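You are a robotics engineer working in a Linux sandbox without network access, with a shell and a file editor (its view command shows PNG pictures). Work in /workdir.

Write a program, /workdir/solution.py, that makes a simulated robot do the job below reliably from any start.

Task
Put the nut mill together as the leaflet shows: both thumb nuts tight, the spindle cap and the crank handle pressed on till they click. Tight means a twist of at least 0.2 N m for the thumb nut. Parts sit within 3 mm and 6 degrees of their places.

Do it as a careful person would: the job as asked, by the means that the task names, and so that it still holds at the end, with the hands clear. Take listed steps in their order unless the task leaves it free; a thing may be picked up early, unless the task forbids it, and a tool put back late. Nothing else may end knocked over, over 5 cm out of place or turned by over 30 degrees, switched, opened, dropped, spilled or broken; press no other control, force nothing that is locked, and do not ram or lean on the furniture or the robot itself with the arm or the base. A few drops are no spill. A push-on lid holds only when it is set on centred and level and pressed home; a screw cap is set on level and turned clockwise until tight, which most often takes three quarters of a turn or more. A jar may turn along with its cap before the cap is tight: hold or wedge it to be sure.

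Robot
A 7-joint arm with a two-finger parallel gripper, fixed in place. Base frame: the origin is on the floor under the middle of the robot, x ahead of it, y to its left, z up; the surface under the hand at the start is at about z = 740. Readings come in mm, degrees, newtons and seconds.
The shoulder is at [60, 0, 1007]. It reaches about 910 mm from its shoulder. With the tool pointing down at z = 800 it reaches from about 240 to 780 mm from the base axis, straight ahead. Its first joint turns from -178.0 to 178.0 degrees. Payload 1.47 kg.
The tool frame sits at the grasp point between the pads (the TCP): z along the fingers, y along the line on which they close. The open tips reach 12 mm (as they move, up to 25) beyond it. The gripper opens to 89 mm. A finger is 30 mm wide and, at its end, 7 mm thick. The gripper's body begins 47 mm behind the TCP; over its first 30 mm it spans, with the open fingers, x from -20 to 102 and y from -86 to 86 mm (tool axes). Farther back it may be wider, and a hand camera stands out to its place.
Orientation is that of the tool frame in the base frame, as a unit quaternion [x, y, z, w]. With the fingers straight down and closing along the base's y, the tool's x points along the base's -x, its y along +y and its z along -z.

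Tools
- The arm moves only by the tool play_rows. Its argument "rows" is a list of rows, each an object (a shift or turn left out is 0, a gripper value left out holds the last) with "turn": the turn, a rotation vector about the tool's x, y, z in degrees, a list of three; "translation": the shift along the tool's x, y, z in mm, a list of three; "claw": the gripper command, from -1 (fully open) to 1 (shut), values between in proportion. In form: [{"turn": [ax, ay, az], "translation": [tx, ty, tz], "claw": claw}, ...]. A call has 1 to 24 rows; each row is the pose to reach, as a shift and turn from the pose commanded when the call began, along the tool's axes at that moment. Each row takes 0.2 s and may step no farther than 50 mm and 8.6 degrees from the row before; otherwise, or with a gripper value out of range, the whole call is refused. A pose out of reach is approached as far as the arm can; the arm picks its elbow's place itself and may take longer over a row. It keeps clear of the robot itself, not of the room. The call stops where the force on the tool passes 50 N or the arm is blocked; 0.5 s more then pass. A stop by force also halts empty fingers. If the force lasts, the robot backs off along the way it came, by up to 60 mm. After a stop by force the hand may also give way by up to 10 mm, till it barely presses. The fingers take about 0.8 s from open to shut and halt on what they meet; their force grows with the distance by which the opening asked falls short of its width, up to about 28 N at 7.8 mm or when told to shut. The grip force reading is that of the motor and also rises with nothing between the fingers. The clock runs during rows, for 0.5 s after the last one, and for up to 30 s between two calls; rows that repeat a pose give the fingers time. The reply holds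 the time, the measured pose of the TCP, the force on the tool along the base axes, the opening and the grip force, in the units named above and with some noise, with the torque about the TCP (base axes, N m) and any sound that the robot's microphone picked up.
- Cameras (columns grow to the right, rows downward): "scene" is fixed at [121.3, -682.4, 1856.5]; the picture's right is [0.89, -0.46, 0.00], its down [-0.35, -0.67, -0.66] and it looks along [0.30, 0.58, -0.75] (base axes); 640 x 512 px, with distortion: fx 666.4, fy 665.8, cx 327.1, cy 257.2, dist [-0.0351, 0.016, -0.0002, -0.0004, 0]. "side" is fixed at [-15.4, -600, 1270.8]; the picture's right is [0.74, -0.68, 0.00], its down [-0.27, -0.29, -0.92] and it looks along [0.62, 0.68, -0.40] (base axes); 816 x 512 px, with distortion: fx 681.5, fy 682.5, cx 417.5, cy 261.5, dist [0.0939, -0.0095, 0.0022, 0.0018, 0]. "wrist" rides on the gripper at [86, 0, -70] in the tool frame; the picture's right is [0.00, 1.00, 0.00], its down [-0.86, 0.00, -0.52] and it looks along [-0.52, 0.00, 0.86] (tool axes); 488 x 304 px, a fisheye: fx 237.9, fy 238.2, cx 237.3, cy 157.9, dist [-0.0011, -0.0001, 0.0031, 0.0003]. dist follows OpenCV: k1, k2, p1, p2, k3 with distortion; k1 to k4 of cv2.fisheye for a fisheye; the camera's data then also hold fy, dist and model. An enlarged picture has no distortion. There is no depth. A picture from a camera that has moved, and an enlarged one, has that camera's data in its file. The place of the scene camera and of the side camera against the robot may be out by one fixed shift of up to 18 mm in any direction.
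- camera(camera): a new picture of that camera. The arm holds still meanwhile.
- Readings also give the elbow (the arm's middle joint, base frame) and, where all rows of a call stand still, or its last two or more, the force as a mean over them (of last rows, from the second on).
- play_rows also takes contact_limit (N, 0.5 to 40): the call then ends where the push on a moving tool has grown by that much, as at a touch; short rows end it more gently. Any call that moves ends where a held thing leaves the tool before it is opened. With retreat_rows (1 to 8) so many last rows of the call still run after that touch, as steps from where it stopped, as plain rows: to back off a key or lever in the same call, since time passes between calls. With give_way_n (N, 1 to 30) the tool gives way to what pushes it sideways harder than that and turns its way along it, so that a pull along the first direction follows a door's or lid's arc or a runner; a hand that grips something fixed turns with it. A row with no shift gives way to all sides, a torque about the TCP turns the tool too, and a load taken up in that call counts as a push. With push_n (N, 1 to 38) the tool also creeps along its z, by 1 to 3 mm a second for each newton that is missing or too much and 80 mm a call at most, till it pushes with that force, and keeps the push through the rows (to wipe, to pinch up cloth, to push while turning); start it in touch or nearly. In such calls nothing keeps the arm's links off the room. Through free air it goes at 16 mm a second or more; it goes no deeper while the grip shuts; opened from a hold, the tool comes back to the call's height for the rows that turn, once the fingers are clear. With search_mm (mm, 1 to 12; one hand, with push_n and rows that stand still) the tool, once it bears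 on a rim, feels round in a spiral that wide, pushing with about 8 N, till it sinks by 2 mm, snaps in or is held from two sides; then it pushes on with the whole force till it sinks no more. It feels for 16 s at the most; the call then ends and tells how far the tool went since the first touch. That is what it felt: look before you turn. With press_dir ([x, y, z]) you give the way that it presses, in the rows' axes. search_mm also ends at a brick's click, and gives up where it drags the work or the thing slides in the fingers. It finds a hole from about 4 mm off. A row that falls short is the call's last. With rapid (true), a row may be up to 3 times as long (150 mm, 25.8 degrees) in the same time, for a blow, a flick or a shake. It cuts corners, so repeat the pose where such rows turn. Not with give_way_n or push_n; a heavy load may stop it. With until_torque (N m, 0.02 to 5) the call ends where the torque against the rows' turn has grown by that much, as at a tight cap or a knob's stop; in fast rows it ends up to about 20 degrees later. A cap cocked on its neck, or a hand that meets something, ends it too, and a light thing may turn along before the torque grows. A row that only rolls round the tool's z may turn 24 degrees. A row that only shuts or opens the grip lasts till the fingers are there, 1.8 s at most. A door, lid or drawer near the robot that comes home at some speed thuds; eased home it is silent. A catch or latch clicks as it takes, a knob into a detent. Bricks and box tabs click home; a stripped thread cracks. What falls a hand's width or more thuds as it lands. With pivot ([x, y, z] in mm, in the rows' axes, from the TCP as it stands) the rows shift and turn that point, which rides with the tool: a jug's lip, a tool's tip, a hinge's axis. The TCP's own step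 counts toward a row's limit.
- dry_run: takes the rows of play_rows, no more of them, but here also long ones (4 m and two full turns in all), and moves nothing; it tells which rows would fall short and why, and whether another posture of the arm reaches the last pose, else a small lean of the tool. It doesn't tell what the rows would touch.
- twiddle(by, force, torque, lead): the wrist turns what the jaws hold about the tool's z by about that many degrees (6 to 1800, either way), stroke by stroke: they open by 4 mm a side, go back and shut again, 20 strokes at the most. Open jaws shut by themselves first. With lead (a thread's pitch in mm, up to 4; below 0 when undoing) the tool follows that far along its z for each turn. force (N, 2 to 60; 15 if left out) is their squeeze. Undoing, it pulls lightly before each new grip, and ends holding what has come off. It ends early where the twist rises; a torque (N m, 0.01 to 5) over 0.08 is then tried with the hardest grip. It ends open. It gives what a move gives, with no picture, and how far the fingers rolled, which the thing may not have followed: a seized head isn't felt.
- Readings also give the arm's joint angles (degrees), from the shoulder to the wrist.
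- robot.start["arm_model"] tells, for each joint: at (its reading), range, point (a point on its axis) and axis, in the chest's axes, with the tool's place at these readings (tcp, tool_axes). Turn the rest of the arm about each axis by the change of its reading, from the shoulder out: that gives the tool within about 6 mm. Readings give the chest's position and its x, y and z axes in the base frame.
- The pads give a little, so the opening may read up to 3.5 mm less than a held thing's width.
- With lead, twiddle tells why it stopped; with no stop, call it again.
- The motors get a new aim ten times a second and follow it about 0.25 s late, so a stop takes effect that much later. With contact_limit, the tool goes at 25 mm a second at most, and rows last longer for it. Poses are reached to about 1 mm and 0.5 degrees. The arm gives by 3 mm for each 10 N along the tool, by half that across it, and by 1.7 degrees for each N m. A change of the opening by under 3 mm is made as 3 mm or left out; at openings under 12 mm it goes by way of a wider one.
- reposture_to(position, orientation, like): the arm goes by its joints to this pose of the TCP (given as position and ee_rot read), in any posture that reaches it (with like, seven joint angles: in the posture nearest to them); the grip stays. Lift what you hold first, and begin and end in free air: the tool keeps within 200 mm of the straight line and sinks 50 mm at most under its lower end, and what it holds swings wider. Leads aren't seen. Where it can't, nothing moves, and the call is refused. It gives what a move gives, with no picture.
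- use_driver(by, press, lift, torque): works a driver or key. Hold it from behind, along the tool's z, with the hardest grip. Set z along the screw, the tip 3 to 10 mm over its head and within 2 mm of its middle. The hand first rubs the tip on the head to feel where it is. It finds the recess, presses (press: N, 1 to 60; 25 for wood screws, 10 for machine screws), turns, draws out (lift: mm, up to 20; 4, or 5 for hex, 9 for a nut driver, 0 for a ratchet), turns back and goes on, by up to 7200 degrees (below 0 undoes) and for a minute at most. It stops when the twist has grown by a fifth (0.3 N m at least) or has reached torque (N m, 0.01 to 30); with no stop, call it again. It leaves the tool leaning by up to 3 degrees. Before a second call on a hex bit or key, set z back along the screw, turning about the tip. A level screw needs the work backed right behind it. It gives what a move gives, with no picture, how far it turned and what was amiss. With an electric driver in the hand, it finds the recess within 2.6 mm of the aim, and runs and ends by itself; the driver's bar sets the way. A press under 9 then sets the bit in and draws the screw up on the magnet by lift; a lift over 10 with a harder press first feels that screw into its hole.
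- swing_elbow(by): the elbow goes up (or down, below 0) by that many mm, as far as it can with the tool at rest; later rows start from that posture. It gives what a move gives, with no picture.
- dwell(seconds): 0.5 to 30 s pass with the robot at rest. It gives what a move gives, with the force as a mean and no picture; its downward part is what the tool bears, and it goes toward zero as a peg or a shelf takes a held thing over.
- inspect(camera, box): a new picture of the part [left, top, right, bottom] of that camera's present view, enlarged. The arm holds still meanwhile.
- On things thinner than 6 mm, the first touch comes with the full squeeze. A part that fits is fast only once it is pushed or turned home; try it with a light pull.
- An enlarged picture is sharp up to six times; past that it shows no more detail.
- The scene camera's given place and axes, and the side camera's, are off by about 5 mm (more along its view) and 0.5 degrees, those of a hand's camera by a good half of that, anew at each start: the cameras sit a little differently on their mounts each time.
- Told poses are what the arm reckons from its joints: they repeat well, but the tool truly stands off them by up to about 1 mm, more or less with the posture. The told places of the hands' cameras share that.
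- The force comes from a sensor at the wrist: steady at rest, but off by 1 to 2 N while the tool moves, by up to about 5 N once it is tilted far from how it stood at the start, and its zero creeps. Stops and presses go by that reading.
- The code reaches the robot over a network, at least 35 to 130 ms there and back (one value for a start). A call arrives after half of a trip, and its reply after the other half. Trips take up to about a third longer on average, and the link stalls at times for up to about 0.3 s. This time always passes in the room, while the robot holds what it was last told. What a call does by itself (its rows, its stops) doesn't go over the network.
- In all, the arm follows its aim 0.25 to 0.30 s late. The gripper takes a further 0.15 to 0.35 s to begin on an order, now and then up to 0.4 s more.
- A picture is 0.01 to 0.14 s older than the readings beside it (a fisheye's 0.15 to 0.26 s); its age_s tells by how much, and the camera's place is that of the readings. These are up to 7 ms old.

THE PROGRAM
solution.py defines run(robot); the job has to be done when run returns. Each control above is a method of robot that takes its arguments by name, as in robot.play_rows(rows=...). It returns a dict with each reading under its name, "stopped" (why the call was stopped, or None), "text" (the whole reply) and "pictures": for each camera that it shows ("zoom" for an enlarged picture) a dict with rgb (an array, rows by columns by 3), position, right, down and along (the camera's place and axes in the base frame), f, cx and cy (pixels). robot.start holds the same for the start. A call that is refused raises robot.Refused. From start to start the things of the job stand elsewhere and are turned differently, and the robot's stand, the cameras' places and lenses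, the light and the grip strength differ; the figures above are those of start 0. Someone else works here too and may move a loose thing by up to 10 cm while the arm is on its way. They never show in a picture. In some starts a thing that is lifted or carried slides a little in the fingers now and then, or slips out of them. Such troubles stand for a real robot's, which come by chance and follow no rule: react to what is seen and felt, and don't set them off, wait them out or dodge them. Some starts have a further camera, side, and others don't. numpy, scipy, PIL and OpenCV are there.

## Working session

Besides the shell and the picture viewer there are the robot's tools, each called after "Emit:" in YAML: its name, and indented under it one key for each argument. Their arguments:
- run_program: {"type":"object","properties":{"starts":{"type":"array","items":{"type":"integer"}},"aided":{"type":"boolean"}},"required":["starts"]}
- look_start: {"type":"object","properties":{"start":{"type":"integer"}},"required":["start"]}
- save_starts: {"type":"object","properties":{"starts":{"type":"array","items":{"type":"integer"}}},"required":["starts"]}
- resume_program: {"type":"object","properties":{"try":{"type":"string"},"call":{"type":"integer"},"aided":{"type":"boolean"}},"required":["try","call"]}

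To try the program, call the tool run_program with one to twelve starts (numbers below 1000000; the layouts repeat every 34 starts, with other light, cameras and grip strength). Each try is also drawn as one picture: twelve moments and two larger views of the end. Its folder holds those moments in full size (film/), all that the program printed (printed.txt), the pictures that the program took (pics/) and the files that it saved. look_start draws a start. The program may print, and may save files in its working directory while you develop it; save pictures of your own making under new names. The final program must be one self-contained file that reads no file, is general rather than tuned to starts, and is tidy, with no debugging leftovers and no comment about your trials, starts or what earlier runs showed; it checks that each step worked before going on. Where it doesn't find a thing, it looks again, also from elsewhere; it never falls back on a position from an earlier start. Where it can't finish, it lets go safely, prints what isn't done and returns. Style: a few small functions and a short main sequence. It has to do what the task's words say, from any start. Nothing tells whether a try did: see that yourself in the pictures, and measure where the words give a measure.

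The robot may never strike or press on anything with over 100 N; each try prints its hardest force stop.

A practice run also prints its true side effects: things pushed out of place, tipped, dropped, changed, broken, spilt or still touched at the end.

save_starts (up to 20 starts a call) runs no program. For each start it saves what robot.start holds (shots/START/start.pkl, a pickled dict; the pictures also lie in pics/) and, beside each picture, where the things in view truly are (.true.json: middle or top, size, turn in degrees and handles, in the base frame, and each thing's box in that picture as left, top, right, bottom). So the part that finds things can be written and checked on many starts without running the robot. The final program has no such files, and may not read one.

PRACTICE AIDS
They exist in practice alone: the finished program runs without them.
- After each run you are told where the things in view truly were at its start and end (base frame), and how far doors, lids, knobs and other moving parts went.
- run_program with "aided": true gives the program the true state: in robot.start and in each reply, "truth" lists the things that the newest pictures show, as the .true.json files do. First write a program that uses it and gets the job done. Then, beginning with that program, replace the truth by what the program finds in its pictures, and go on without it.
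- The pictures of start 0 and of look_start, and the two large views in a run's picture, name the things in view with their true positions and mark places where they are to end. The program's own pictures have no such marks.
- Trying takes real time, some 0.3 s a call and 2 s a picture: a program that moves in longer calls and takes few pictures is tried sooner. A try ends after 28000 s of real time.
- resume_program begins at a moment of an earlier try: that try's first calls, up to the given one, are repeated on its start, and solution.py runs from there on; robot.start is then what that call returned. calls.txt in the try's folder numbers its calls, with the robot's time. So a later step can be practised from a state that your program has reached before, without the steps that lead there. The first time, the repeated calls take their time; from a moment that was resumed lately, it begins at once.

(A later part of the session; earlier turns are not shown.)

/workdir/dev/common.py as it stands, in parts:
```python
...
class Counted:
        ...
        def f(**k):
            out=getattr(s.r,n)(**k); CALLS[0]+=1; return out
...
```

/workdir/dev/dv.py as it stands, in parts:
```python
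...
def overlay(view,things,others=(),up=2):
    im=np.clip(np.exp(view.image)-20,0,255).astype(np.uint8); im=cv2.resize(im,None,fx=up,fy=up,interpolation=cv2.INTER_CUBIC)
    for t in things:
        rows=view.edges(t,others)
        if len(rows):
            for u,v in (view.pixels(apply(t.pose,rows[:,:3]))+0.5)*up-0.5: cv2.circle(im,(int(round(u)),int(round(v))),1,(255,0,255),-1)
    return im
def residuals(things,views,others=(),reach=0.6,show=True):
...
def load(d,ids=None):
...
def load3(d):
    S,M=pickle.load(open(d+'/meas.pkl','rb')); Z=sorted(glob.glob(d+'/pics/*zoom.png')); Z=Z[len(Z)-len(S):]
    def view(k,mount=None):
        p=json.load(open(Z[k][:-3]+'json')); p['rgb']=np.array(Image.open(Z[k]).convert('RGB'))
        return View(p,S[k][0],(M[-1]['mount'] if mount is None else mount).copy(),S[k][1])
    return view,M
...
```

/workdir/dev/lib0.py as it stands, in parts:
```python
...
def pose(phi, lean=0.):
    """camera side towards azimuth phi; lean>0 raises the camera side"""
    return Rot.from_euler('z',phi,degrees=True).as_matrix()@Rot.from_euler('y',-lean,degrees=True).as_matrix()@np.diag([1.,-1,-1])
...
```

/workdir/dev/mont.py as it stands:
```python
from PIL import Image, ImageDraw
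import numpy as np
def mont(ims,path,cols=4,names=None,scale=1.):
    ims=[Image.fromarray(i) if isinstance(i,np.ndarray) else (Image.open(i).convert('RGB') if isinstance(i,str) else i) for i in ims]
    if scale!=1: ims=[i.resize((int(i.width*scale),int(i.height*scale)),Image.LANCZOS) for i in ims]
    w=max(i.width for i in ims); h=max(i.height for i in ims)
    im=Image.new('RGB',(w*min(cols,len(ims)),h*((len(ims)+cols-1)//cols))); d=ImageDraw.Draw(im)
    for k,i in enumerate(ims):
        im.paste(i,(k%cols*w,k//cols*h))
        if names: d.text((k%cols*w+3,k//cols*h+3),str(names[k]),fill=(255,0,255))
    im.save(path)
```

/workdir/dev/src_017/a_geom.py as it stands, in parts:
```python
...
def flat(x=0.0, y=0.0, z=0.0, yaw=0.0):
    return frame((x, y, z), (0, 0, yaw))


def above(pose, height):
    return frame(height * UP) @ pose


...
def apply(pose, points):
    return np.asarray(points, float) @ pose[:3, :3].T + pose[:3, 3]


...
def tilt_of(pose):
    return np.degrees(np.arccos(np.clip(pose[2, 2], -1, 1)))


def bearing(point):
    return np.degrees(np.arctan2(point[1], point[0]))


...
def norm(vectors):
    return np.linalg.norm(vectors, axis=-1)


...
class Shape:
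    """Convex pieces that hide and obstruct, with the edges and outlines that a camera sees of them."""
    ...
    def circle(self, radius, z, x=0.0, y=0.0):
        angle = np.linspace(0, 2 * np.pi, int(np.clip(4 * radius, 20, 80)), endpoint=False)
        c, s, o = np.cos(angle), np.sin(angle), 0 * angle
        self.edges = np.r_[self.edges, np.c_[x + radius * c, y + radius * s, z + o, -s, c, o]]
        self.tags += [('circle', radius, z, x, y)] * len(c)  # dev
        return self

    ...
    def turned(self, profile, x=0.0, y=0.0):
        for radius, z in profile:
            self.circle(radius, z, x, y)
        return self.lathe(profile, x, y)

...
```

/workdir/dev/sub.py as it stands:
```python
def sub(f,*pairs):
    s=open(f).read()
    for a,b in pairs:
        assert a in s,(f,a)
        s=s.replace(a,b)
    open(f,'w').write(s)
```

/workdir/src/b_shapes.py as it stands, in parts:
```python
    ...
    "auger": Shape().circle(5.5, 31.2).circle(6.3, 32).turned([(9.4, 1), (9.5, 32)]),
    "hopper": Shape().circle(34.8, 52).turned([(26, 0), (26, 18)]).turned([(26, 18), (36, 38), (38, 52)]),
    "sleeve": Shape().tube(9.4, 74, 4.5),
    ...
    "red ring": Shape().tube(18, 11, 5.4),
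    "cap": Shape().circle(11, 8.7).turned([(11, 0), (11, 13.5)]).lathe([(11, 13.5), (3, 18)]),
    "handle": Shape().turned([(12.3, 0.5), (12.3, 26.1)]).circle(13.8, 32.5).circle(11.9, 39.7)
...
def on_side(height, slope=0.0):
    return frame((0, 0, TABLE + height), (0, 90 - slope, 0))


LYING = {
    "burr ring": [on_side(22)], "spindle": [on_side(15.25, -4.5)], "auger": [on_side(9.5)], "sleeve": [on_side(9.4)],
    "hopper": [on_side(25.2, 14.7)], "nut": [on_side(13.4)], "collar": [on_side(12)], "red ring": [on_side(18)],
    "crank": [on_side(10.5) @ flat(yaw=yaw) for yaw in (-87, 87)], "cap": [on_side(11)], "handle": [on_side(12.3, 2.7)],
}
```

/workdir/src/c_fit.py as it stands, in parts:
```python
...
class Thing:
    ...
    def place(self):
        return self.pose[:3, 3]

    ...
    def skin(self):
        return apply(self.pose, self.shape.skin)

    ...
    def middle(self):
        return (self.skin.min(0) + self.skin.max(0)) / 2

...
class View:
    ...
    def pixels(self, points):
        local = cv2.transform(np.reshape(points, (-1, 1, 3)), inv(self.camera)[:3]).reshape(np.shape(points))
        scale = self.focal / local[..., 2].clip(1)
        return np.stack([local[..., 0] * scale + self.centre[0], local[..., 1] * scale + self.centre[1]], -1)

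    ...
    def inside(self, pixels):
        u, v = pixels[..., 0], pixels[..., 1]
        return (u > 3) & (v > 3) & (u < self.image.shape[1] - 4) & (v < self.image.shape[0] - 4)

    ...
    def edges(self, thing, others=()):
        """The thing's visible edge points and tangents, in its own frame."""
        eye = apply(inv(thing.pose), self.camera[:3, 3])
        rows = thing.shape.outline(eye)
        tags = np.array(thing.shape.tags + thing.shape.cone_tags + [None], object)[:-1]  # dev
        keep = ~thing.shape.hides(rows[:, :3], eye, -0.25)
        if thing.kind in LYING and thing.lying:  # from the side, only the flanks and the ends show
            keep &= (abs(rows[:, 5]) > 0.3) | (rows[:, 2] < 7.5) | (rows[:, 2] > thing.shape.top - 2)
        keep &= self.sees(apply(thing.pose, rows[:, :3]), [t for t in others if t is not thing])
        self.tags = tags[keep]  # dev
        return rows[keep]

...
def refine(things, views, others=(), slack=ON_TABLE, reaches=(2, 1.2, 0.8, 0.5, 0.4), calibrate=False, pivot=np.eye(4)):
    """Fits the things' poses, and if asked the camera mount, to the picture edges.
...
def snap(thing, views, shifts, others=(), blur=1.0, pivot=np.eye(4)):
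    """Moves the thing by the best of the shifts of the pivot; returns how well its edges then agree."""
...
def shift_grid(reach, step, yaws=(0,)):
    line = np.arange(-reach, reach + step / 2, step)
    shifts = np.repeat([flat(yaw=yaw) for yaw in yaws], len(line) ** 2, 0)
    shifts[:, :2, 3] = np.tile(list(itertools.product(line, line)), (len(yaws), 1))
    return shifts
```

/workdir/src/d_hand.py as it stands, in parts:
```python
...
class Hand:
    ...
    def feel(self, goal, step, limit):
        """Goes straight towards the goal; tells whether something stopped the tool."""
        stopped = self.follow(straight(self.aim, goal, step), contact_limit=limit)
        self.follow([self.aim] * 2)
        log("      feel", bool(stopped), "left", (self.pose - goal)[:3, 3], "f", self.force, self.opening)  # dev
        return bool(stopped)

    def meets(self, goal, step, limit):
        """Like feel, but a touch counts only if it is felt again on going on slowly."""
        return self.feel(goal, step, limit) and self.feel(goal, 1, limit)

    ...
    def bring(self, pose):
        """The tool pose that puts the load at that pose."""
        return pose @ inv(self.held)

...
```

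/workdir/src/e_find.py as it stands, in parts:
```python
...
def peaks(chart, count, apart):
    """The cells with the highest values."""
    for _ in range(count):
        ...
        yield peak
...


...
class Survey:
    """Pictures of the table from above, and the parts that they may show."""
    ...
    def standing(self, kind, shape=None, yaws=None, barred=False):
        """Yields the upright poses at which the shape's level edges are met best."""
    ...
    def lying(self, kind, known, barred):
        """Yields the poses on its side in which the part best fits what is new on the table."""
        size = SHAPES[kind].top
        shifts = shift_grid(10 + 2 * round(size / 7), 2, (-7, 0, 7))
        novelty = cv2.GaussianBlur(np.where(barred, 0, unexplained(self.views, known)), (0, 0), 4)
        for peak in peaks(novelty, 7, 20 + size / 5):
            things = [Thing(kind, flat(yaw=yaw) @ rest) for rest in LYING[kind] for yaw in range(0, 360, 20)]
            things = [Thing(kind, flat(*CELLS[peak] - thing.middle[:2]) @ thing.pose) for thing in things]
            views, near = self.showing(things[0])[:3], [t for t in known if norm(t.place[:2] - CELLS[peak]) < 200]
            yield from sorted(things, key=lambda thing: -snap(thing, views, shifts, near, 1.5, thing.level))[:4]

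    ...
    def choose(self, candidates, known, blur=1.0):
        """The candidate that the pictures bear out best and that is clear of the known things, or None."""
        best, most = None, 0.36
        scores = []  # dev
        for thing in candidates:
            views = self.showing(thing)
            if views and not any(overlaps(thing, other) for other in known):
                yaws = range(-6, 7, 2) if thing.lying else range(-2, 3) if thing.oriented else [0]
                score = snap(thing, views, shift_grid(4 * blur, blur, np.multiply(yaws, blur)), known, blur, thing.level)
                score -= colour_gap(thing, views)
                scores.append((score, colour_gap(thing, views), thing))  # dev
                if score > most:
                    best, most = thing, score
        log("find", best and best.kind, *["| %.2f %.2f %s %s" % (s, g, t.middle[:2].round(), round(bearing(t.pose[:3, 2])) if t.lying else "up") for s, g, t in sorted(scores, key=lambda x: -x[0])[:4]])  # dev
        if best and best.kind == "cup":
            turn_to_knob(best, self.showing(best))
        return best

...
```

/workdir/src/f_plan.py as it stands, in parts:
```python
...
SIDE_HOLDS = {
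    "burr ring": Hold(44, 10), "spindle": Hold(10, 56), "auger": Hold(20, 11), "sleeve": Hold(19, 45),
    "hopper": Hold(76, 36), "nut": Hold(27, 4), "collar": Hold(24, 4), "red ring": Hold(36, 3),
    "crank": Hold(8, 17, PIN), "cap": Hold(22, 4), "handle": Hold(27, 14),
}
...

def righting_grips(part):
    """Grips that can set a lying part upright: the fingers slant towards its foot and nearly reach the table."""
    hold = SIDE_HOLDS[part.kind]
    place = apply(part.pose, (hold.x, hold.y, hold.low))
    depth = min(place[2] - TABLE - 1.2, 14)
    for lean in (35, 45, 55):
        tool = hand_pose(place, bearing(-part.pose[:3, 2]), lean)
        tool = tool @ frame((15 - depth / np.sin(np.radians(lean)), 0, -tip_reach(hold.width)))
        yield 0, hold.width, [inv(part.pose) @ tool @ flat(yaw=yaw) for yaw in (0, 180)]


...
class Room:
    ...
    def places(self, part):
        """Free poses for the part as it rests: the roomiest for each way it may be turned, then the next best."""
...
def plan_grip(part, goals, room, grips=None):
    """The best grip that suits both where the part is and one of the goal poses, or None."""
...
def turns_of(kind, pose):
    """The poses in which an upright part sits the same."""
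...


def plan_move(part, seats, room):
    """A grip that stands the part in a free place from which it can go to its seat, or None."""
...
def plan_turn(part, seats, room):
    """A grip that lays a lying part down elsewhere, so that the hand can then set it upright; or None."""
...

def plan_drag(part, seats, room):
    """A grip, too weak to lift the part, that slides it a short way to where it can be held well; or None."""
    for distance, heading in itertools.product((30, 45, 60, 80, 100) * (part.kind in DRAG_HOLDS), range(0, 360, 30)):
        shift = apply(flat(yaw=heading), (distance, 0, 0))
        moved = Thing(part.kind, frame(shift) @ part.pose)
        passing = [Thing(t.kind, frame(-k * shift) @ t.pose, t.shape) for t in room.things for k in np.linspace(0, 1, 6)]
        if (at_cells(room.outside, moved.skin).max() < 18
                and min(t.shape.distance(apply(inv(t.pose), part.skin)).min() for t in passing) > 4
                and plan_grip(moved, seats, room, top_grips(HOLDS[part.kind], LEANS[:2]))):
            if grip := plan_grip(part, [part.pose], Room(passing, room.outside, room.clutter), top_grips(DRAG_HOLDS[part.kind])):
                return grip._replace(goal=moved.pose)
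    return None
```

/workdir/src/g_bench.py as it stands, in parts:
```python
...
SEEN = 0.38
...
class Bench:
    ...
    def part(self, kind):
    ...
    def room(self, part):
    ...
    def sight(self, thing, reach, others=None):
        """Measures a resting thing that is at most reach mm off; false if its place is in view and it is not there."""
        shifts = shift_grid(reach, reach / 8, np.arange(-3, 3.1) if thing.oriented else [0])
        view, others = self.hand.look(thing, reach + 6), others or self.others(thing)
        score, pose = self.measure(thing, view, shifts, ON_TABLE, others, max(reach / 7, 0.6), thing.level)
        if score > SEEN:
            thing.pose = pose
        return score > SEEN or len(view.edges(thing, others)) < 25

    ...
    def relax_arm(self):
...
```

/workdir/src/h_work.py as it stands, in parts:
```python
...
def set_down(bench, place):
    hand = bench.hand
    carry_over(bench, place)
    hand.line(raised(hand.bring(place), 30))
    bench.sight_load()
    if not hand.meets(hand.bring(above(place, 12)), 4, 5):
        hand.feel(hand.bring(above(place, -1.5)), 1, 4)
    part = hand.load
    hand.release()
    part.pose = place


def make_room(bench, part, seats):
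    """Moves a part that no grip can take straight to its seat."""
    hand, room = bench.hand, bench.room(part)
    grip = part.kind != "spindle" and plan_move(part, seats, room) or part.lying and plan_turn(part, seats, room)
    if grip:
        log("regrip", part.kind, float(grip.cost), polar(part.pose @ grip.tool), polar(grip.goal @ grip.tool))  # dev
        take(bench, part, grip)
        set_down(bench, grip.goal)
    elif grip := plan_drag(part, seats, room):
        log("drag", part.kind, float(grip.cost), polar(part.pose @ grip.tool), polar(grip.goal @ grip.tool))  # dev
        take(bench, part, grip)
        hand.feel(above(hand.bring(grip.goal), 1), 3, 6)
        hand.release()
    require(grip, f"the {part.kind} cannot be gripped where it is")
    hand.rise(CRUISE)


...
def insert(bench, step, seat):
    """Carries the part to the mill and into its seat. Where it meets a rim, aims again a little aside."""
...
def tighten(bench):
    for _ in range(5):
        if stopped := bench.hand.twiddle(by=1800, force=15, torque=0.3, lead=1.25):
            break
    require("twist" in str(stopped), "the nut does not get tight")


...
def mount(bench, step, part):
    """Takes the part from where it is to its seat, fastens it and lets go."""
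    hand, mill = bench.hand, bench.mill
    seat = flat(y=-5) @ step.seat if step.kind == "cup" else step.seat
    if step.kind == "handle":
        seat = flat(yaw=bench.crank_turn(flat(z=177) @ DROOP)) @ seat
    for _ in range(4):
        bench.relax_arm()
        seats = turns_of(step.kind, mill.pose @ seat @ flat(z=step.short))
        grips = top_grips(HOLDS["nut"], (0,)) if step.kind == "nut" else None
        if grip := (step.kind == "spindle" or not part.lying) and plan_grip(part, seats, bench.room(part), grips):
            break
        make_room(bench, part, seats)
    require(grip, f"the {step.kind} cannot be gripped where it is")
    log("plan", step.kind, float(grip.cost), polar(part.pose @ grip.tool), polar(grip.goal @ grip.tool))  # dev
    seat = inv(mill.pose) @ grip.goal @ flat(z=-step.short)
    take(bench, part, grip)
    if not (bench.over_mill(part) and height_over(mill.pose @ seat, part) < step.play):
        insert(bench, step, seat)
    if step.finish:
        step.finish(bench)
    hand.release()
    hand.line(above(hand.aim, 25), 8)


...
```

View /tmp/a.png

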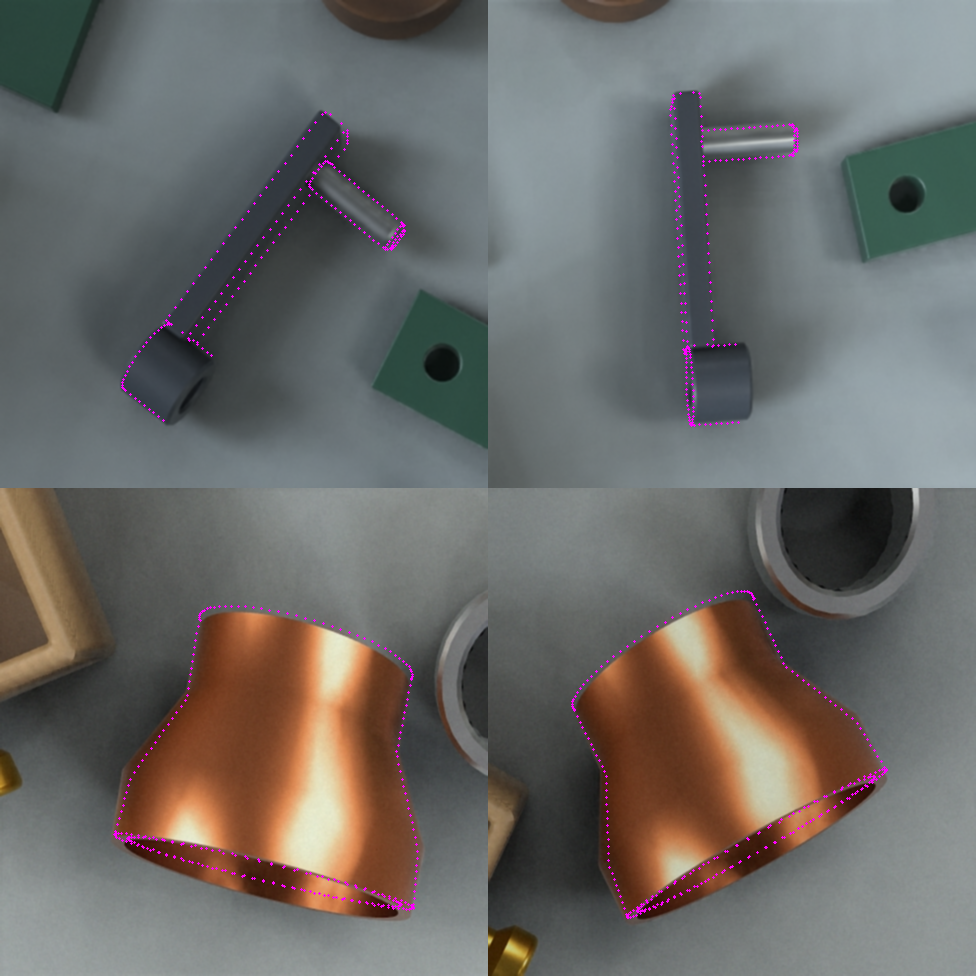

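```bash
cd /workdir; python3 - <<'E'
import sys; sys.path.insert(0,'dev')
from sub import sub
sub('src/c_fit.py',("if thing.kind in LYING and thing.lying:  #","if thing.lying and thing.kind in (\"spindle\", \"hopper\", \"handle\", \"cap\"):  #"))
E
cat > dev/t_x.py <<'E'
from dv import *
ims=[]
d='runs/021_start4'
view,M=load3(d); F=pickle.load(open(d+'/finds.pkl','rb'))
n,kind,known,_,cands,_=F[0]
V=[view(f[0]-k) for f in F for k in (1,2)]
T=[Thing(kind,p) for p in cands]; T=[t for t in T if t.lying]
t=min(T,key=lambda t:norm(t.middle[:2]-(357,88)))
for prof in ([(26,18),(36,38),(38,52)],[(26,18),(38,40),(38,52)],[(26,18),(38,42),(38,52)],[(26,18),(38,38),(38,52)],[(26,18),(37,39),(38,52)],[(26,16),(38,40),(38,52)]):
    sh=Shape().circle(34.8,52).turned([(26,0),prof[0]]).turned(prof)
    u=Thing('hopper',t.pose,sh)
    met=refine([u],V[:2],slack=(5,5,5,5,5,.01),reaches=(3,3,2,2,1.5,1,.7,.5,.4))
    print(prof,met,snap(u,V[:2],np.eye(4)[None],blur=.5),tilt_of(u.pose),u.place,u.skin[:,2].min())
    ims.append(overlay(V[0],[u],up=1))
    if prof[1]==(38,40): residuals([u],V[:2])
mont(ims,'/tmp/a.png',cols=3)
d='runs/021_start1'
view,M=load3(d); F=pickle.load(open(d+'/finds.pkl','rb'))
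n,kind,known,_,cands,_=F[1]; V=[view(n-1),view(n-2)]
T=[Thing(kind,p) for p in cands]; T=[t for t in T if t.lying]
t=min(T,key=lambda t:norm(t.middle[:2]-(731,118)))
for b in (1,.7,.5): print(b,snap(t,V,shift_grid(2,.5,(-1,0,1)),blur=b,pivot=t.level))
print(refine([t],V,slack=(5,5,5,5,5,5),reaches=(2,1.5,1,.7,.5,.4)),t.pose, snap(t,V,np.eye(4)[None],blur=.5))
E
python3 dev/t_x.py
```

```text
[(26, 18), (36, 38), (38, 52)] 0.5707672 0.3735178037129617 75.34167583461773 [381.97 102.49 759.2 ] 733.9836578996614
[(26, 18), (38, 40), (38, 52)] 0.57812566 0.3928963453221645 75.30062545330344 [382.03 102.47 759.26] 732.6504628789046
('hopper', ('circle', 34.8, 52, 0.0, 0.0)) n 160 w 0.77 dr 0.23 dz -0.13 mad 0.23
('hopper', ('circle', 26, 0, 0.0, 0.0)) n 84 w 0.94 dr -0.60 dz -0.03 mad 0.23
('hopper', ('circle', 38, 52, 0.0, 0.0)) n 160 w 0.77 dr -0.34 dz -0.03 mad 0.24
('hopper', ('cone', 0.0, 0.0, 26, 0, 26, 18)) n 48 w 0.92 dr 0.21 dz -0.00 mad 0.14
('hopper', ('cone', 0.0, 0.0, 26, 18, 38, 40)) n 56 w 0.64 dr -0.01 dz 0.00 mad 0.21
('hopper', ('cone', 0.0, 0.0, 38, 40, 38, 52)) n 32 w 0.94 dr 0.37 dz -0.00 mad 0.11
[(26, 18), (38, 42), (38, 52)] 0.578537 0.386139031893826 75.29770788381826 [382.   102.47 759.03] 732.9383879811991
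[(26, 18), (38, 38), (38, 52)] 0.55936885 0.4031240008481015 75.24875927449695 [382.1  102.52 760.04] 732.9676008557008
[(26, 18), (37, 39), (38, 52)] 0.54430354 0.37674111878752997 75.39909665358886 [382.04 102.49 759.45] 733.4717333169532
[(26, 16), (38, 40), (38, 52)] 0.56549835 0.40685531057198066 75.28661628830967 [382.11 102.45 759.89] 733.2911243203697
('hopper', ('circle', 34.8, 52, 0.0, 0.0)) n 160 w 0.77 dr 0.18 dz -0.14 mad 0.25
('hopper', ('circle', 26, 0, 0.0, 0.0)) n 84 w 0.90 dr -0.61 dz 0.02 mad 0.22
('hopper', ('circle', 38, 52, 0.0, 0.0)) n 160 w 0.78 dr -0.24 dz -0.05 mad 0.26
('hopper', ('cone', 0.0, 0.0, 26, 0, 26, 16)) n 40 w 0.94 dr 0.14 dz 0.00 mad 0.13
('hopper', ('cone', 0.0, 0.0, 26, 16, 38, 40)) n 64 w 0.79 dr 0.19 dz -0.04 mad 0.28
('hopper', ('cone', 0.0, 0.0, 38, 40, 38, 52)) n 32 w 0.94 dr 0.20 dz -0.00 mad 0.21
1 0.37703338455991614
0.7 0.3657121645215
0.5 0.34140449032339476
0.5715152 [[  0.99   0.04  -0.12 697.78]
 [ -0.12  -0.01  -0.99 136.37]
 [ -0.04   1.    -0.   752.94]
 [  0.     0.     0.     1.  ]] 0.4095731947905539
```

View /tmp/a.png

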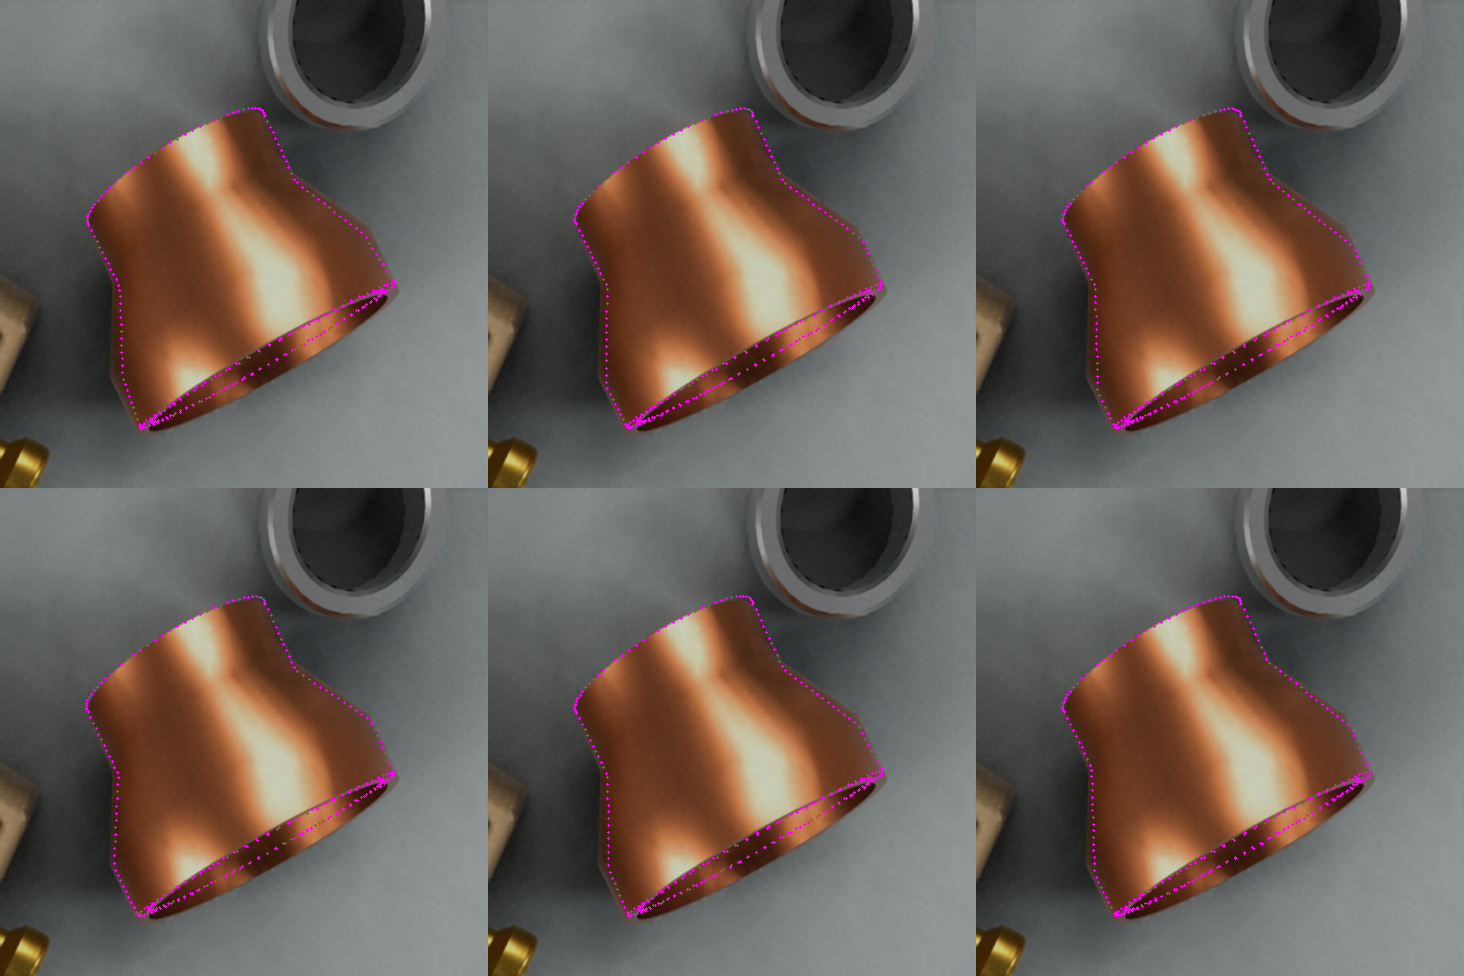

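```bash
cd /workdir; cat > dev/t_x.py <<'E'
from dv import *
ims=[]
d='runs/021_start4'
view,M=load3(d); F=pickle.load(open(d+'/finds.pkl','rb'))
n,kind,known,_,cands,_=F[0]
V=[view(f[0]-k) for f in F for k in (1,2)]
T=[Thing(kind,p) for p in cands]; T=[t for t in T if t.lying]
t=min(T,key=lambda t:norm(t.middle[:2]-(357,88)))
for prof in ([(26,18),(36,38),(38,52)],[(26,18),(38,40),(38,52)],[(26,18),(38,38),(38,52)]):
  for sl in (18,):
    sh=Shape().circle(34.8,52).turned([(26,0),prof[0]]).turned(prof)
    u=Thing('hopper',flat(*t.place[:2],0,bearing(t.pose[:3,2]))@on_side(24.7,sl),sh)
    print(snap(u,V[:2],shift_grid(4,.5,range(-4,5)),blur=.5,pivot=u.level))
    met=refine([u],V[:2],pivot=u.level,reaches=(1.5,1,.7,.5,.4))
    print(prof,met,snap(u,V[:2],np.eye(4)[None],blur=.5),tilt_of(u.pose),u.place,u.skin[:,2].min())
    ims.append(overlay(V[0],[u],up=1))
    if prof[1]==(38,38): residuals([u],V[:2],reach=1.2)
mont(ims,'/tmp/a.png',cols=3)
E
python3 dev/t_x.py
```

```text
0.7037788017846525
[(26, 18), (36, 38), (38, 52)] 0.8090162 0.7398342560065634 71.99999967243643 [380.89 101.93 764.7 ] 739.9725285711933
0.7042181503884208
[(26, 18), (38, 40), (38, 52)] 0.8119194 0.7403334691692338 71.99999968316877 [380.88 101.94 764.7 ] 739.9725272752852
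0.7125062176310251
[(26, 18), (38, 38), (38, 52)] 0.80472875 0.7499195032574592 71.99999968083294 [380.88 101.95 764.7 ] 739.9725269926431
('hopper', ('circle', 34.8, 52, 0.0, 0.0)) n 160 w 0.99 dr 0.09 dz 0.02 mad 0.19
('hopper', ('circle', 26, 0, 0.0, 0.0)) n 84 w 0.98 dr -0.29 dz -0.09 mad 0.11
('hopper', ('circle', 38, 52, 0.0, 0.0)) n 160 w 0.96 dr 0.03 dz -0.10 mad 0.18
('hopper', ('cone', 0.0, 0.0, 26, 0, 26, 18)) n 48 w 0.91 dr 0.05 dz -0.00 mad 0.15
('hopper', ('cone', 0.0, 0.0, 26, 18, 38, 38)) n 52 w 0.82 dr 0.34 dz -0.08 mad 0.45
('hopper', ('cone', 0.0, 0.0, 38, 38, 38, 52)) n 36 w 0.95 dr -0.24 dz 0.00 mad 0.22
```

View /tmp/a.png

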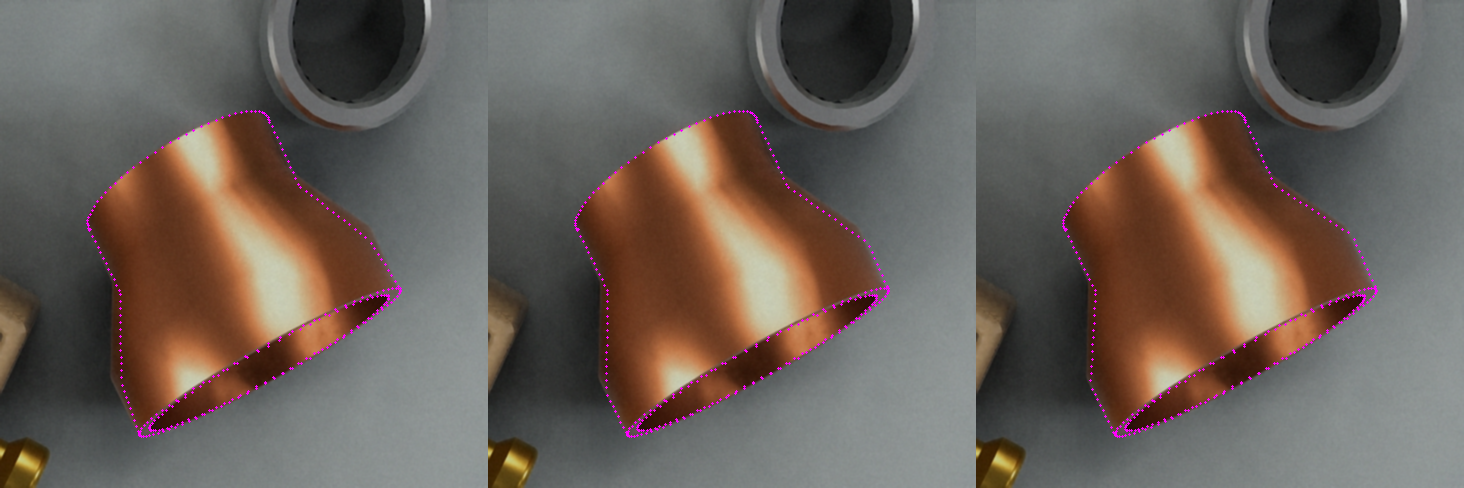

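```bash
cd /workdir; python3 - <<'E'
import sys; sys.path.insert(0,'dev')
from sub import sub
sub('src/b_shapes.py',('turned([(26, 0), (26, 18)]).turned([(26, 18), (36, 38), (38, 52)])','turned([(26, 0), (26, 17)]).turned([(26, 17), (38, 37.5), (38, 52)])'),('on_side(25.2, 14.7)','on_side(24.7, 18)'))
E
ls runs/021_start6/o159* runs/021_start0/o25* runs/021_start0/o26*; python3 - <<'E'
import sys,glob; sys.path.insert(0,'/workdir/dev')
from mont import *
mont(glob.glob('/workdir/runs/021_start6/o159*')+sorted(glob.glob('/workdir/runs/021_start0/o25*'))[:3]+sorted(glob.glob('/workdir/runs/021_start0/o1[5-9]*cap*'))[:8],'/tmp/a.png',cols=4,scale=.8)
E
grep -n "find crank" runs/021_start6/log.txt; sed -n '/LAY cap/,/STOOD cap/p' runs/021_start0/log.txt | cut -c1-170
```

```text
runs/021_start0/o254_handle.png
runs/021_start0/o256_handle.png
runs/021_start0/o260_handle.png
runs/021_start0/o264_handle.png
runs/021_start6/o159_crank.png
17:[60] find crank | 0.57 0.00 [471.   4.] up | 0.11 0.14 [557. 673.] up | -0.00 0.14 [670. 635.] up
[135] LAY cap TRUE [126.6  81.2  -2. ] tilt 90 yaw 61.0
[148] find cap | 0.69 0.00 [596.   2.] up | 0.65 0.00 [597.   3.] -120 | 0.55 0.00 [596.   2.] -113 | 0.54 0.00 [597.   3.] -127
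[152] find cap | 0.67 0.00 [596.   2.] -120 | 0.60 0.00 [596.   2.] -116 | 0.58 0.00 [596.   2.] -124 | 0.55 0.00 [596.   1.] up
[153] FOUND cap True [596.5   2.  751. ] TRUE [126.6  81.2  -2. ] tilt 90 yaw 61.0
[155]    see cap 0.69 0.87 d [ 0.58 -0.21  0.  ] turn [0.62 0.   0.  ] err [ 1.5  1.6 -0. ] t90
[157]    see cap 0.71 0.96 d [-0.18 -0.3  -0.  ] turn [-1.  0. -0.] err [ 1.3  1.6 -0. ] t90
[160]       feel False left [ 0.41 -0.12  0.52] f [-0.1  -0.25  0.28] 32.90
[161]    see cap 0.66 0.98 d [-0.06  0.05 -0.  ] turn [-0.1 -0.  -0. ] err [ 1.3  1.5 -0. ] t90
[162]    grasped 21.70 [-0.09 -0.23  0.27]
[165]    see cap 0.49 0.94 d [-0.25 -0.22 -0.  ] turn [-0.    0.01  0.01] err [0.2 0.5 0.4] t90
[165]    see cap 0.21 0.49 d [13.17  0.14 -0.03] turn [ 0.01 -0.   -0.01] err [ -0.1 -12.9   0.4] t90
[167]    see cap 0.53 0.95 d [ 0.01 -0.01 -0.  ] turn [-0.    0.01  0.  ] err [ 0.5  0.7 -0.4] t90
[167]    see cap 0.55 0.83 d [0.15 0.23 0.  ] turn [ 0.01 -0.01 -0.02] err [ 0.3  0.6 -0.4] t90
[169]       feel False left [0.13 0.25 0.3 ] f [ 0.05 -0.27  0.15] 21.70
[171]       feel False left [0.03 0.05 1.3 ] f [ 0.22 -0.15  2.5 ] 21.70
[174] RELAID TRUE [272.7 131.8  -2. ] tilt 90 yaw -89.0
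[174] regrip cap 6.67 [-12.75 660.29 766.68 -77.25   0.  ] [-13.62 662.63 766.68 -16.38   0.  ]
[176]    see cap 0.63 0.81 d [-0.13  0.12 -0.  ] turn [-1.68  0.   -0.  ] err [ 0.7  0.3 -0. ] t90
[178]    see cap 0.67 0.90 d [ 0.13 -0.09 -0.  ] turn [1.28 0.   0.  ] err [ 0.9  0.2 -0. ] t90
[181]       feel False left [0.28 0.65 0.62] f [-0.11 -0.3   0.27] 32.90
[182]    see cap 0.63 0.93 d [-0.24 -0.04  0.  ] turn [0.2 0.  0. ] err [ 1.   0.5 -0. ] t90
[183]    grasped 21.70 [-0.1  -0.29  0.25]
[186]    see cap 0.66 0.99 d [-0.4  -0.36 -0.  ] turn [-0.03  0.03  0.02] err [ 1.7 -0.3 -0.4] t90
[186]    see cap 0.66 0.99 d [-0.4  -0.36 -0.  ] turn [-0.03  0.03  0.02] err [ 1.7 -0.3 -0.4] t90
[188]    see cap 0.73 1.00 d [ 0.02 -0.   -0.  ] turn [-0.04  0.01 -0.  ] err [ 1.9 -1.2 -0.9] t90
[188]    see cap 0.73 1.00 d [ 0.02 -0.   -0.  ] turn [-0.04  0.01 -0.  ] err [ 1.9 -1.2 -0.9] t90
[190]       feel False left [-0.01 -0.4   0.5 ] f [ 0.09 -0.27  0.11] 21.70
[192]       feel False left [-0.11 -0.2   1.1 ] f [ 0.55 -0.34  2.49] 21.70
[194] regrip cap 13.82 [-13.26 649.08 768.1  -16.74  55.  ] [-10.67 601.99 763.13 115.67 -35.  ]
[196]    see cap 0.69 0.77 d [ 0.27 -0.18  0.39] turn [-0.7 -0.   0. ] err [ 2.4 -1.3 -0. ] t90
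[198]    see cap 0.65 0.91 d [0.24 0.29 0.34] turn [ 1.19 -0.   -0.  ] err [ 2.7 -1.6 -0. ] t90
[201]       feel False left [-0.67  0.2   0.4 ] f [-0.03 -0.19  0.33] 32.90
[202]    see cap 0.65 0.92 d [-0.13 -0.22 -0.19] turn [-0.68 -0.    0.  ] err [ 2.6 -1.4 -0. ] t90
[203]    grasped 21.70 [-0.02 -0.19  0.34]
[206]    see cap 0.34 0.89 d [0.06 0.21 0.09] turn [-0.   -0.01  0.02] err [ 0.2 -0.8 -0.3] t0
[206]    see cap 0.19 0.57 d [ 7.71  0.13 11.  ] turn [0.04 0.01 0.03] err [  0.3  -0.8 -13.6] t0
[208]    see cap 0.38 0.88 d [ 0.02 -0.1   0.03] turn [-0.01 -0.01 -0.01] err [ 0.7 -1.2  0.1] t0
[208]    see cap 0.19 0.40 d [ 7.72 -0.26 11.03] turn [-0.08 -0.01 -0.01] err [  0.7  -1.2 -13.3] t0
[210]       feel False left [-0.38 -0.17  0.88] f [ 0.17 -0.33  0.42] 21.70
[212]       feel True left [-0.18  0.03  7.48] f [ 0.08 -0.11  0.64] 21.70
[215] STOOD cap [256.71  82.44  -0.  ] TRUE [255.5  85.5   0. ] tilt 0 yaw 97.0
```

View /tmp/a.png

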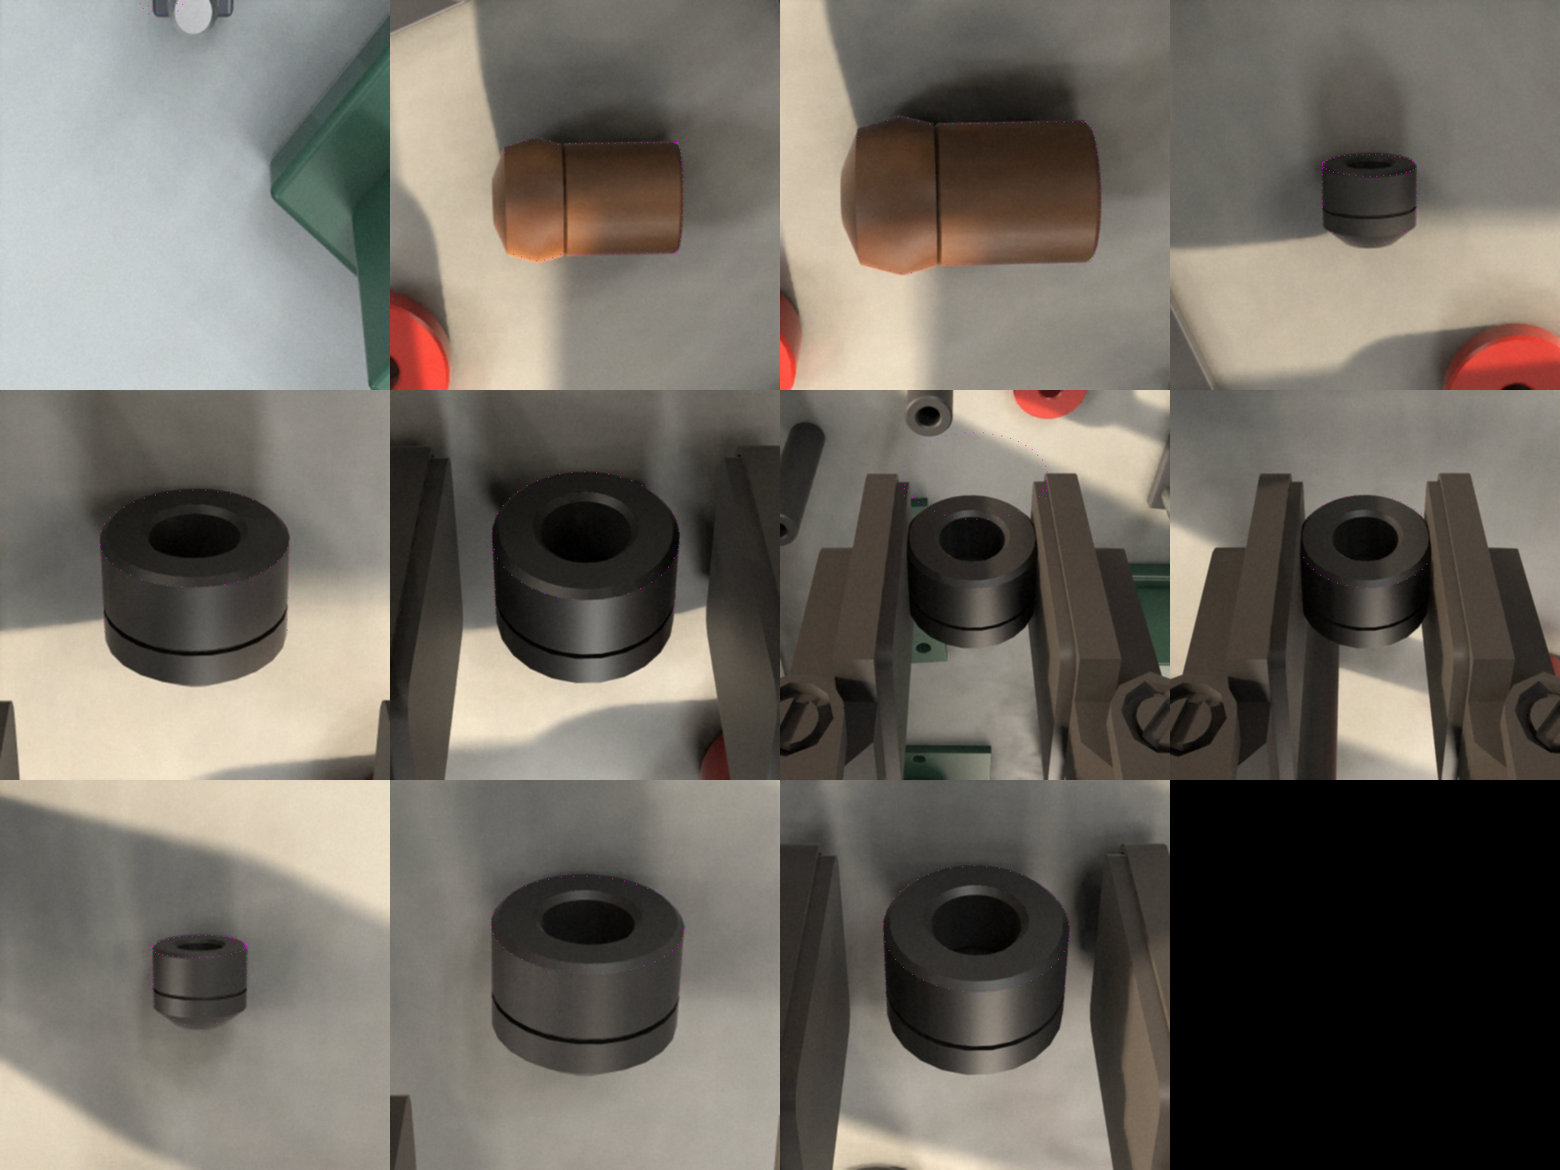

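```bash
cd /workdir; python3 - <<'E'
import sys; sys.path.insert(0,'dev')
from sub import sub
sub('src/c_fit.py',('thing.kind in ("spindle", "hopper", "handle", "cap"):  # from the side, only the flanks and the ends show','thing.kind in ("spindle", "hopper"):  # from the side, only their flanks and ends show'))
sub('src/b_shapes.py',
('"cap": Shape().circle(11, 8.7).turned','"cap": Shape().circle(11, 8.7).circle(4.9, 0).turned'),
('Shape().circle(34.8, 52).turned([(26, 0)','Shape().circle(34.8, 52).circle(23, 0).turned([(26, 0)'),
('''    "hopper": [on_side(24.7, 18)], "nut": [on_side(13.4)], "collar": [on_side(12)], "red ring": [on_side(18)],
    "crank": [on_side(10.5) @ flat(yaw=yaw) for yaw in (-87, 87)], "cap": [on_side(11)], "handle": [on_side(12.3, 2.7)],
''','''    "hopper": [on_side(24.7, 18), on_side(52, -90)], "nut": [on_side(13.4)], "collar": [on_side(12)],
    "red ring": [on_side(18)], "crank": [on_side(10.5) @ flat(yaw=yaw) for yaw in (-87, 87)],
    "cap": [on_side(11), on_side(18, -90)], "handle": [on_side(12.3, 2.7)],
'''))
sub('src/e_find.py',
('''        for peak in peaks(novelty, 7, 20 + size / 5):
            things = [Thing(kind, flat(yaw=yaw) @ rest) for rest in LYING[kind] for yaw in range(0, 360, 20)]
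''','''        for peak, rest in itertools.product(peaks(novelty, 7, 20 + size / 5), LYING[kind]):
            things = [Thing(kind, flat(yaw=yaw) @ rest) for yaw in range(0, 360 if tilt_of(rest) < 135 else 1, 20)]
'''),
('Yields the poses on its side in which the part best fits','Yields the poses on its side or its head in which the part best fits'),
("best, most = None, 0.36","best, most = None, 0.24 + 0.12 * blur"))
sub('src/f_plan.py',
('''def righting_grips(part):
    """Grips that can set a lying part upright: the fingers slant towards its foot and nearly reach the table."""
    hold = SIDE_HOLDS[part.kind]
    place = apply(part.pose, (hold.x, hold.y, hold.low))
''','''def righting_grips(part, sense=1):
    """Grips that can set a lying part on its foot (or head, with sense -1): the fingers slant towards that end."""
    hold = SIDE_HOLDS[part.kind]
    place = apply(part.pose, (hold.x, hold.y, hold.low if sense > 0 else max(hold.low + 6, part.shape.top - 8)))
'''),
("bearing(-part.pose[:3, 2]), lean)","bearing(-sense * part.pose[:3, 2]), lean)"),
('''def plan_drag(''','''def plan_tip(part, room):
    """A grip that lays a part from its head on its side, or None."""
    for place in itertools.chain(*room.places(Thing(part.kind, flat(*part.place[:2]) @ LYING[part.kind][0]))):
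        side = Thing(part.kind, place)
        if grip := plan_grip(side, turns_of(part.kind, part.pose), room, righting_grips(side, -1)):
            part.pose = grip.goal
            return grip._replace(goal=place)
    return None


def plan_drag('''))
sub('src/h_work.py',
('''    grip = part.kind != "spindle" and plan_move(part, seats, room) or part.lying and plan_turn(part, seats, room)
''','''    if tilt_of(part.pose) > 135:
        grip = plan_tip(part, room)
    else:
        grip = part.kind != "spindle" and plan_move(part, seats, room) or part.lying and plan_turn(part, seats, room)
'''),
("        hand.feel(hand.bring(above(place, -1.5)), 1, 4)","        hand.meets(hand.bring(above(place, -1.5)), 1, 4)"),
("    for _ in range(4):\n        bench.relax_arm()","    for _ in range(5):\n        bench.relax_arm()"))
sub('src/g_bench.py',("return score > SEEN or len(view.edges(thing, others)) < 25","return score > SEEN or len(view.edges(thing, others)) < 25 or not view.inside(view.pixels(thing.middle))"))
E
cat > dev/t_x.py <<'E'
from dv import *
import time
def log(*a): print(*a)
for d in sorted(glob.glob('runs/021_*')):
    view,M=load3(d); F=pickle.load(open(d+'/finds.pkl','rb'))
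    for n,kind,known,_,cands,found in F:
        if kind not in('cap','handle','hopper','crank'): continue
        if found is None and n!=F[0][0] and kind!='crank': continue
        if kind=='crank' and n!=84: continue
        print(d,n,kind)
        K=[Thing(k,p) for k,p in known]; m=32 if kind=='crank' else 8
        S=Survey([view(k) for k in range(n-2-m,n-2)]); t0=time.time()
        C=list(S.standing(kind))+list(S.lying(kind,K,False)); f=S.choose(C,K)
        f=Survey([view(n-2),view(n-1)]).choose(C,K,0.5); print('   ->',f and round(tilt_of(f.pose)),round(time.time()-t0))
E
python3 dev/t_x.py
```

```text
runs/021_start0 69 cap
   -> 0 8
runs/021_start0 98 handle
   -> None 12
runs/021_start1 84 crank
   -> None 43
runs/021_start1 147 cap
   -> 180 9
runs/021_start4 54 hopper
   -> 72 23
runs/021_start6 50 cap
   -> 180 8
runs/021_start6 64 handle
   -> None 12
runs/021_start9 127 hopper
   -> 72 23
```

```bash
cd /workdir; sed -i 's/^def log(\*a): print(\*a)/import dv; dv.log=print/' dev/t_x.py; python3 dev/t_x.py; grep -A3 "LAY handle" runs/021_start[06]/log.txt | cut -c1-200
```

```text
runs/021_start0 69 cap
find cap | 0.69 0.00 [596.   2.] up | 0.52 0.06 [634. 452.] -115 | 0.52 0.06 [634. 452.] -115 | 0.47 0.08 [633. 450.] -106
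find cap | 0.55 0.00 [596.   1.] up
   -> 0 8
runs/021_start0 98 handle
find handle | 0.51 0.00 [493. 536.] 109 | 0.50 0.00 [490. 542.] 111 | 0.49 0.00 [493. 537.] 109 | 0.46 0.00 [638. 463.] -104
find None
   -> None 14
runs/021_start1 84 crank
find crank | 0.39 0.00 [551. 682.] -169 | 0.35 0.01 [551. 684.] -169 | 0.34 0.01 [664. 326.] -93 | 0.34 0.10 [565. 683.] -9
find None
   -> None 45
runs/021_start1 147 cap
find cap | 0.80 0.00 [510. -84.] up | 0.80 0.00 [510. -84.] -2 | 0.43 0.01 [599. 359.] 2 | 0.43 0.06 [597. 369.] 13
find cap | 0.84 0.00 [510. -84.] -2 | 0.76 0.00 [510. -84.] up | 0.16 0.00 [509. -88.] -101 | 0.16 0.00 [510. -79.] 86
   -> 180 9
runs/021_start4 54 hopper
find hopper | 0.49 0.17 [356.  87.] -158 | 0.49 0.17 [356.  87.] -158 | 0.25 0.22 [351. 101.] -158 | 0.22 0.16 [355.  88.] -153
find hopper | 0.64 0.10 [355.  87.] -158 | 0.64 0.10 [355.  87.] -158 | 0.36 0.10 [355.  87.] -156 | 0.31 0.01 [352.  96.] 16
   -> 72 24
runs/021_start6 50 cap
find cap | 0.82 0.00 [ 459. -103.] up | 0.80 0.00 [ 460. -102.] -2 | 0.49 0.05 [550. 367.] up | 0.40 0.09 [546. 372.] 13
find cap | 0.88 0.00 [ 459. -103.] -3 | 0.86 0.00 [ 458. -103.] up | 0.15 0.00 [458. -99.] 110 | 0.14 0.00 [ 456. -103.] 145
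   -> 180 8
runs/021_start6 64 handle
find None | 0.32 0.07 [674. 374.] 109 | 0.26 0.09 [718. 362.] -5 | 0.25 0.11 [726. 359.] -13 | 0.24 0.30 [472. 134.] up
find None
   -> None 15
runs/021_start9 127 hopper
find hopper | 0.81 0.00 [444.  43.] -31 | 0.80 0.00 [443.  43.] -31 | 0.32 0.00 [445.  41.] 87 | 0.31 0.00 [445.  42.] 89
find hopper | 0.80 0.00 [443.  42.] -30 | 0.80 0.00 [443.  42.] -30 | 0.22 0.00 [444.  42.] 92 | 0.22 0.00 [444.  43.] 86
   -> 72 23
runs/021_start0/log.txt:[233] LAY handle 
runs/021_start0/log.txt-[246] find handle | 0.66 0.00 [591.   7.] -118 | 0.66 0.00 [591.   7.] -118 | 0.66 0.00 [591.   7.] -118 | 0.66 0.00 [591.   7.] -118
runs/021_start0/log.txt-[250] find handle | 0.77 0.00 [591.   6.] -119 | 0.77 0.00 [591.   6.] -119 | 0.77 0.00 [591.   6.] -119 | 0.77 0.00 [591.   6.] -119
runs/021_start0/log.txt-[251] FOUND handle True [591.     6.49 753.83] 
--
runs/021_start6/log.txt:[116] LAY handle 
runs/021_start6/log.txt-[129] find handle | 0.77 0.00 [ 627. -170.] -178 | 0.77 0.00 [ 627. -170.] -178 | 0.66 0.00 [ 627. -171.] -173 | 0.66 0.00 [ 627. -171.] -173
runs/021_start6/log.txt-[133] find handle | 0.72 0.00 [ 627. -170.] -177 | 0.72 0.00 [ 627. -170.] -177 | 0.70 0.00 [ 626. -170.] -176 | 0.70 0.00 [ 626. -170.] -176
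runs/021_start6/log.txt-[134] FOUND handle True [ 626.63 -169.99  753.83] 
```

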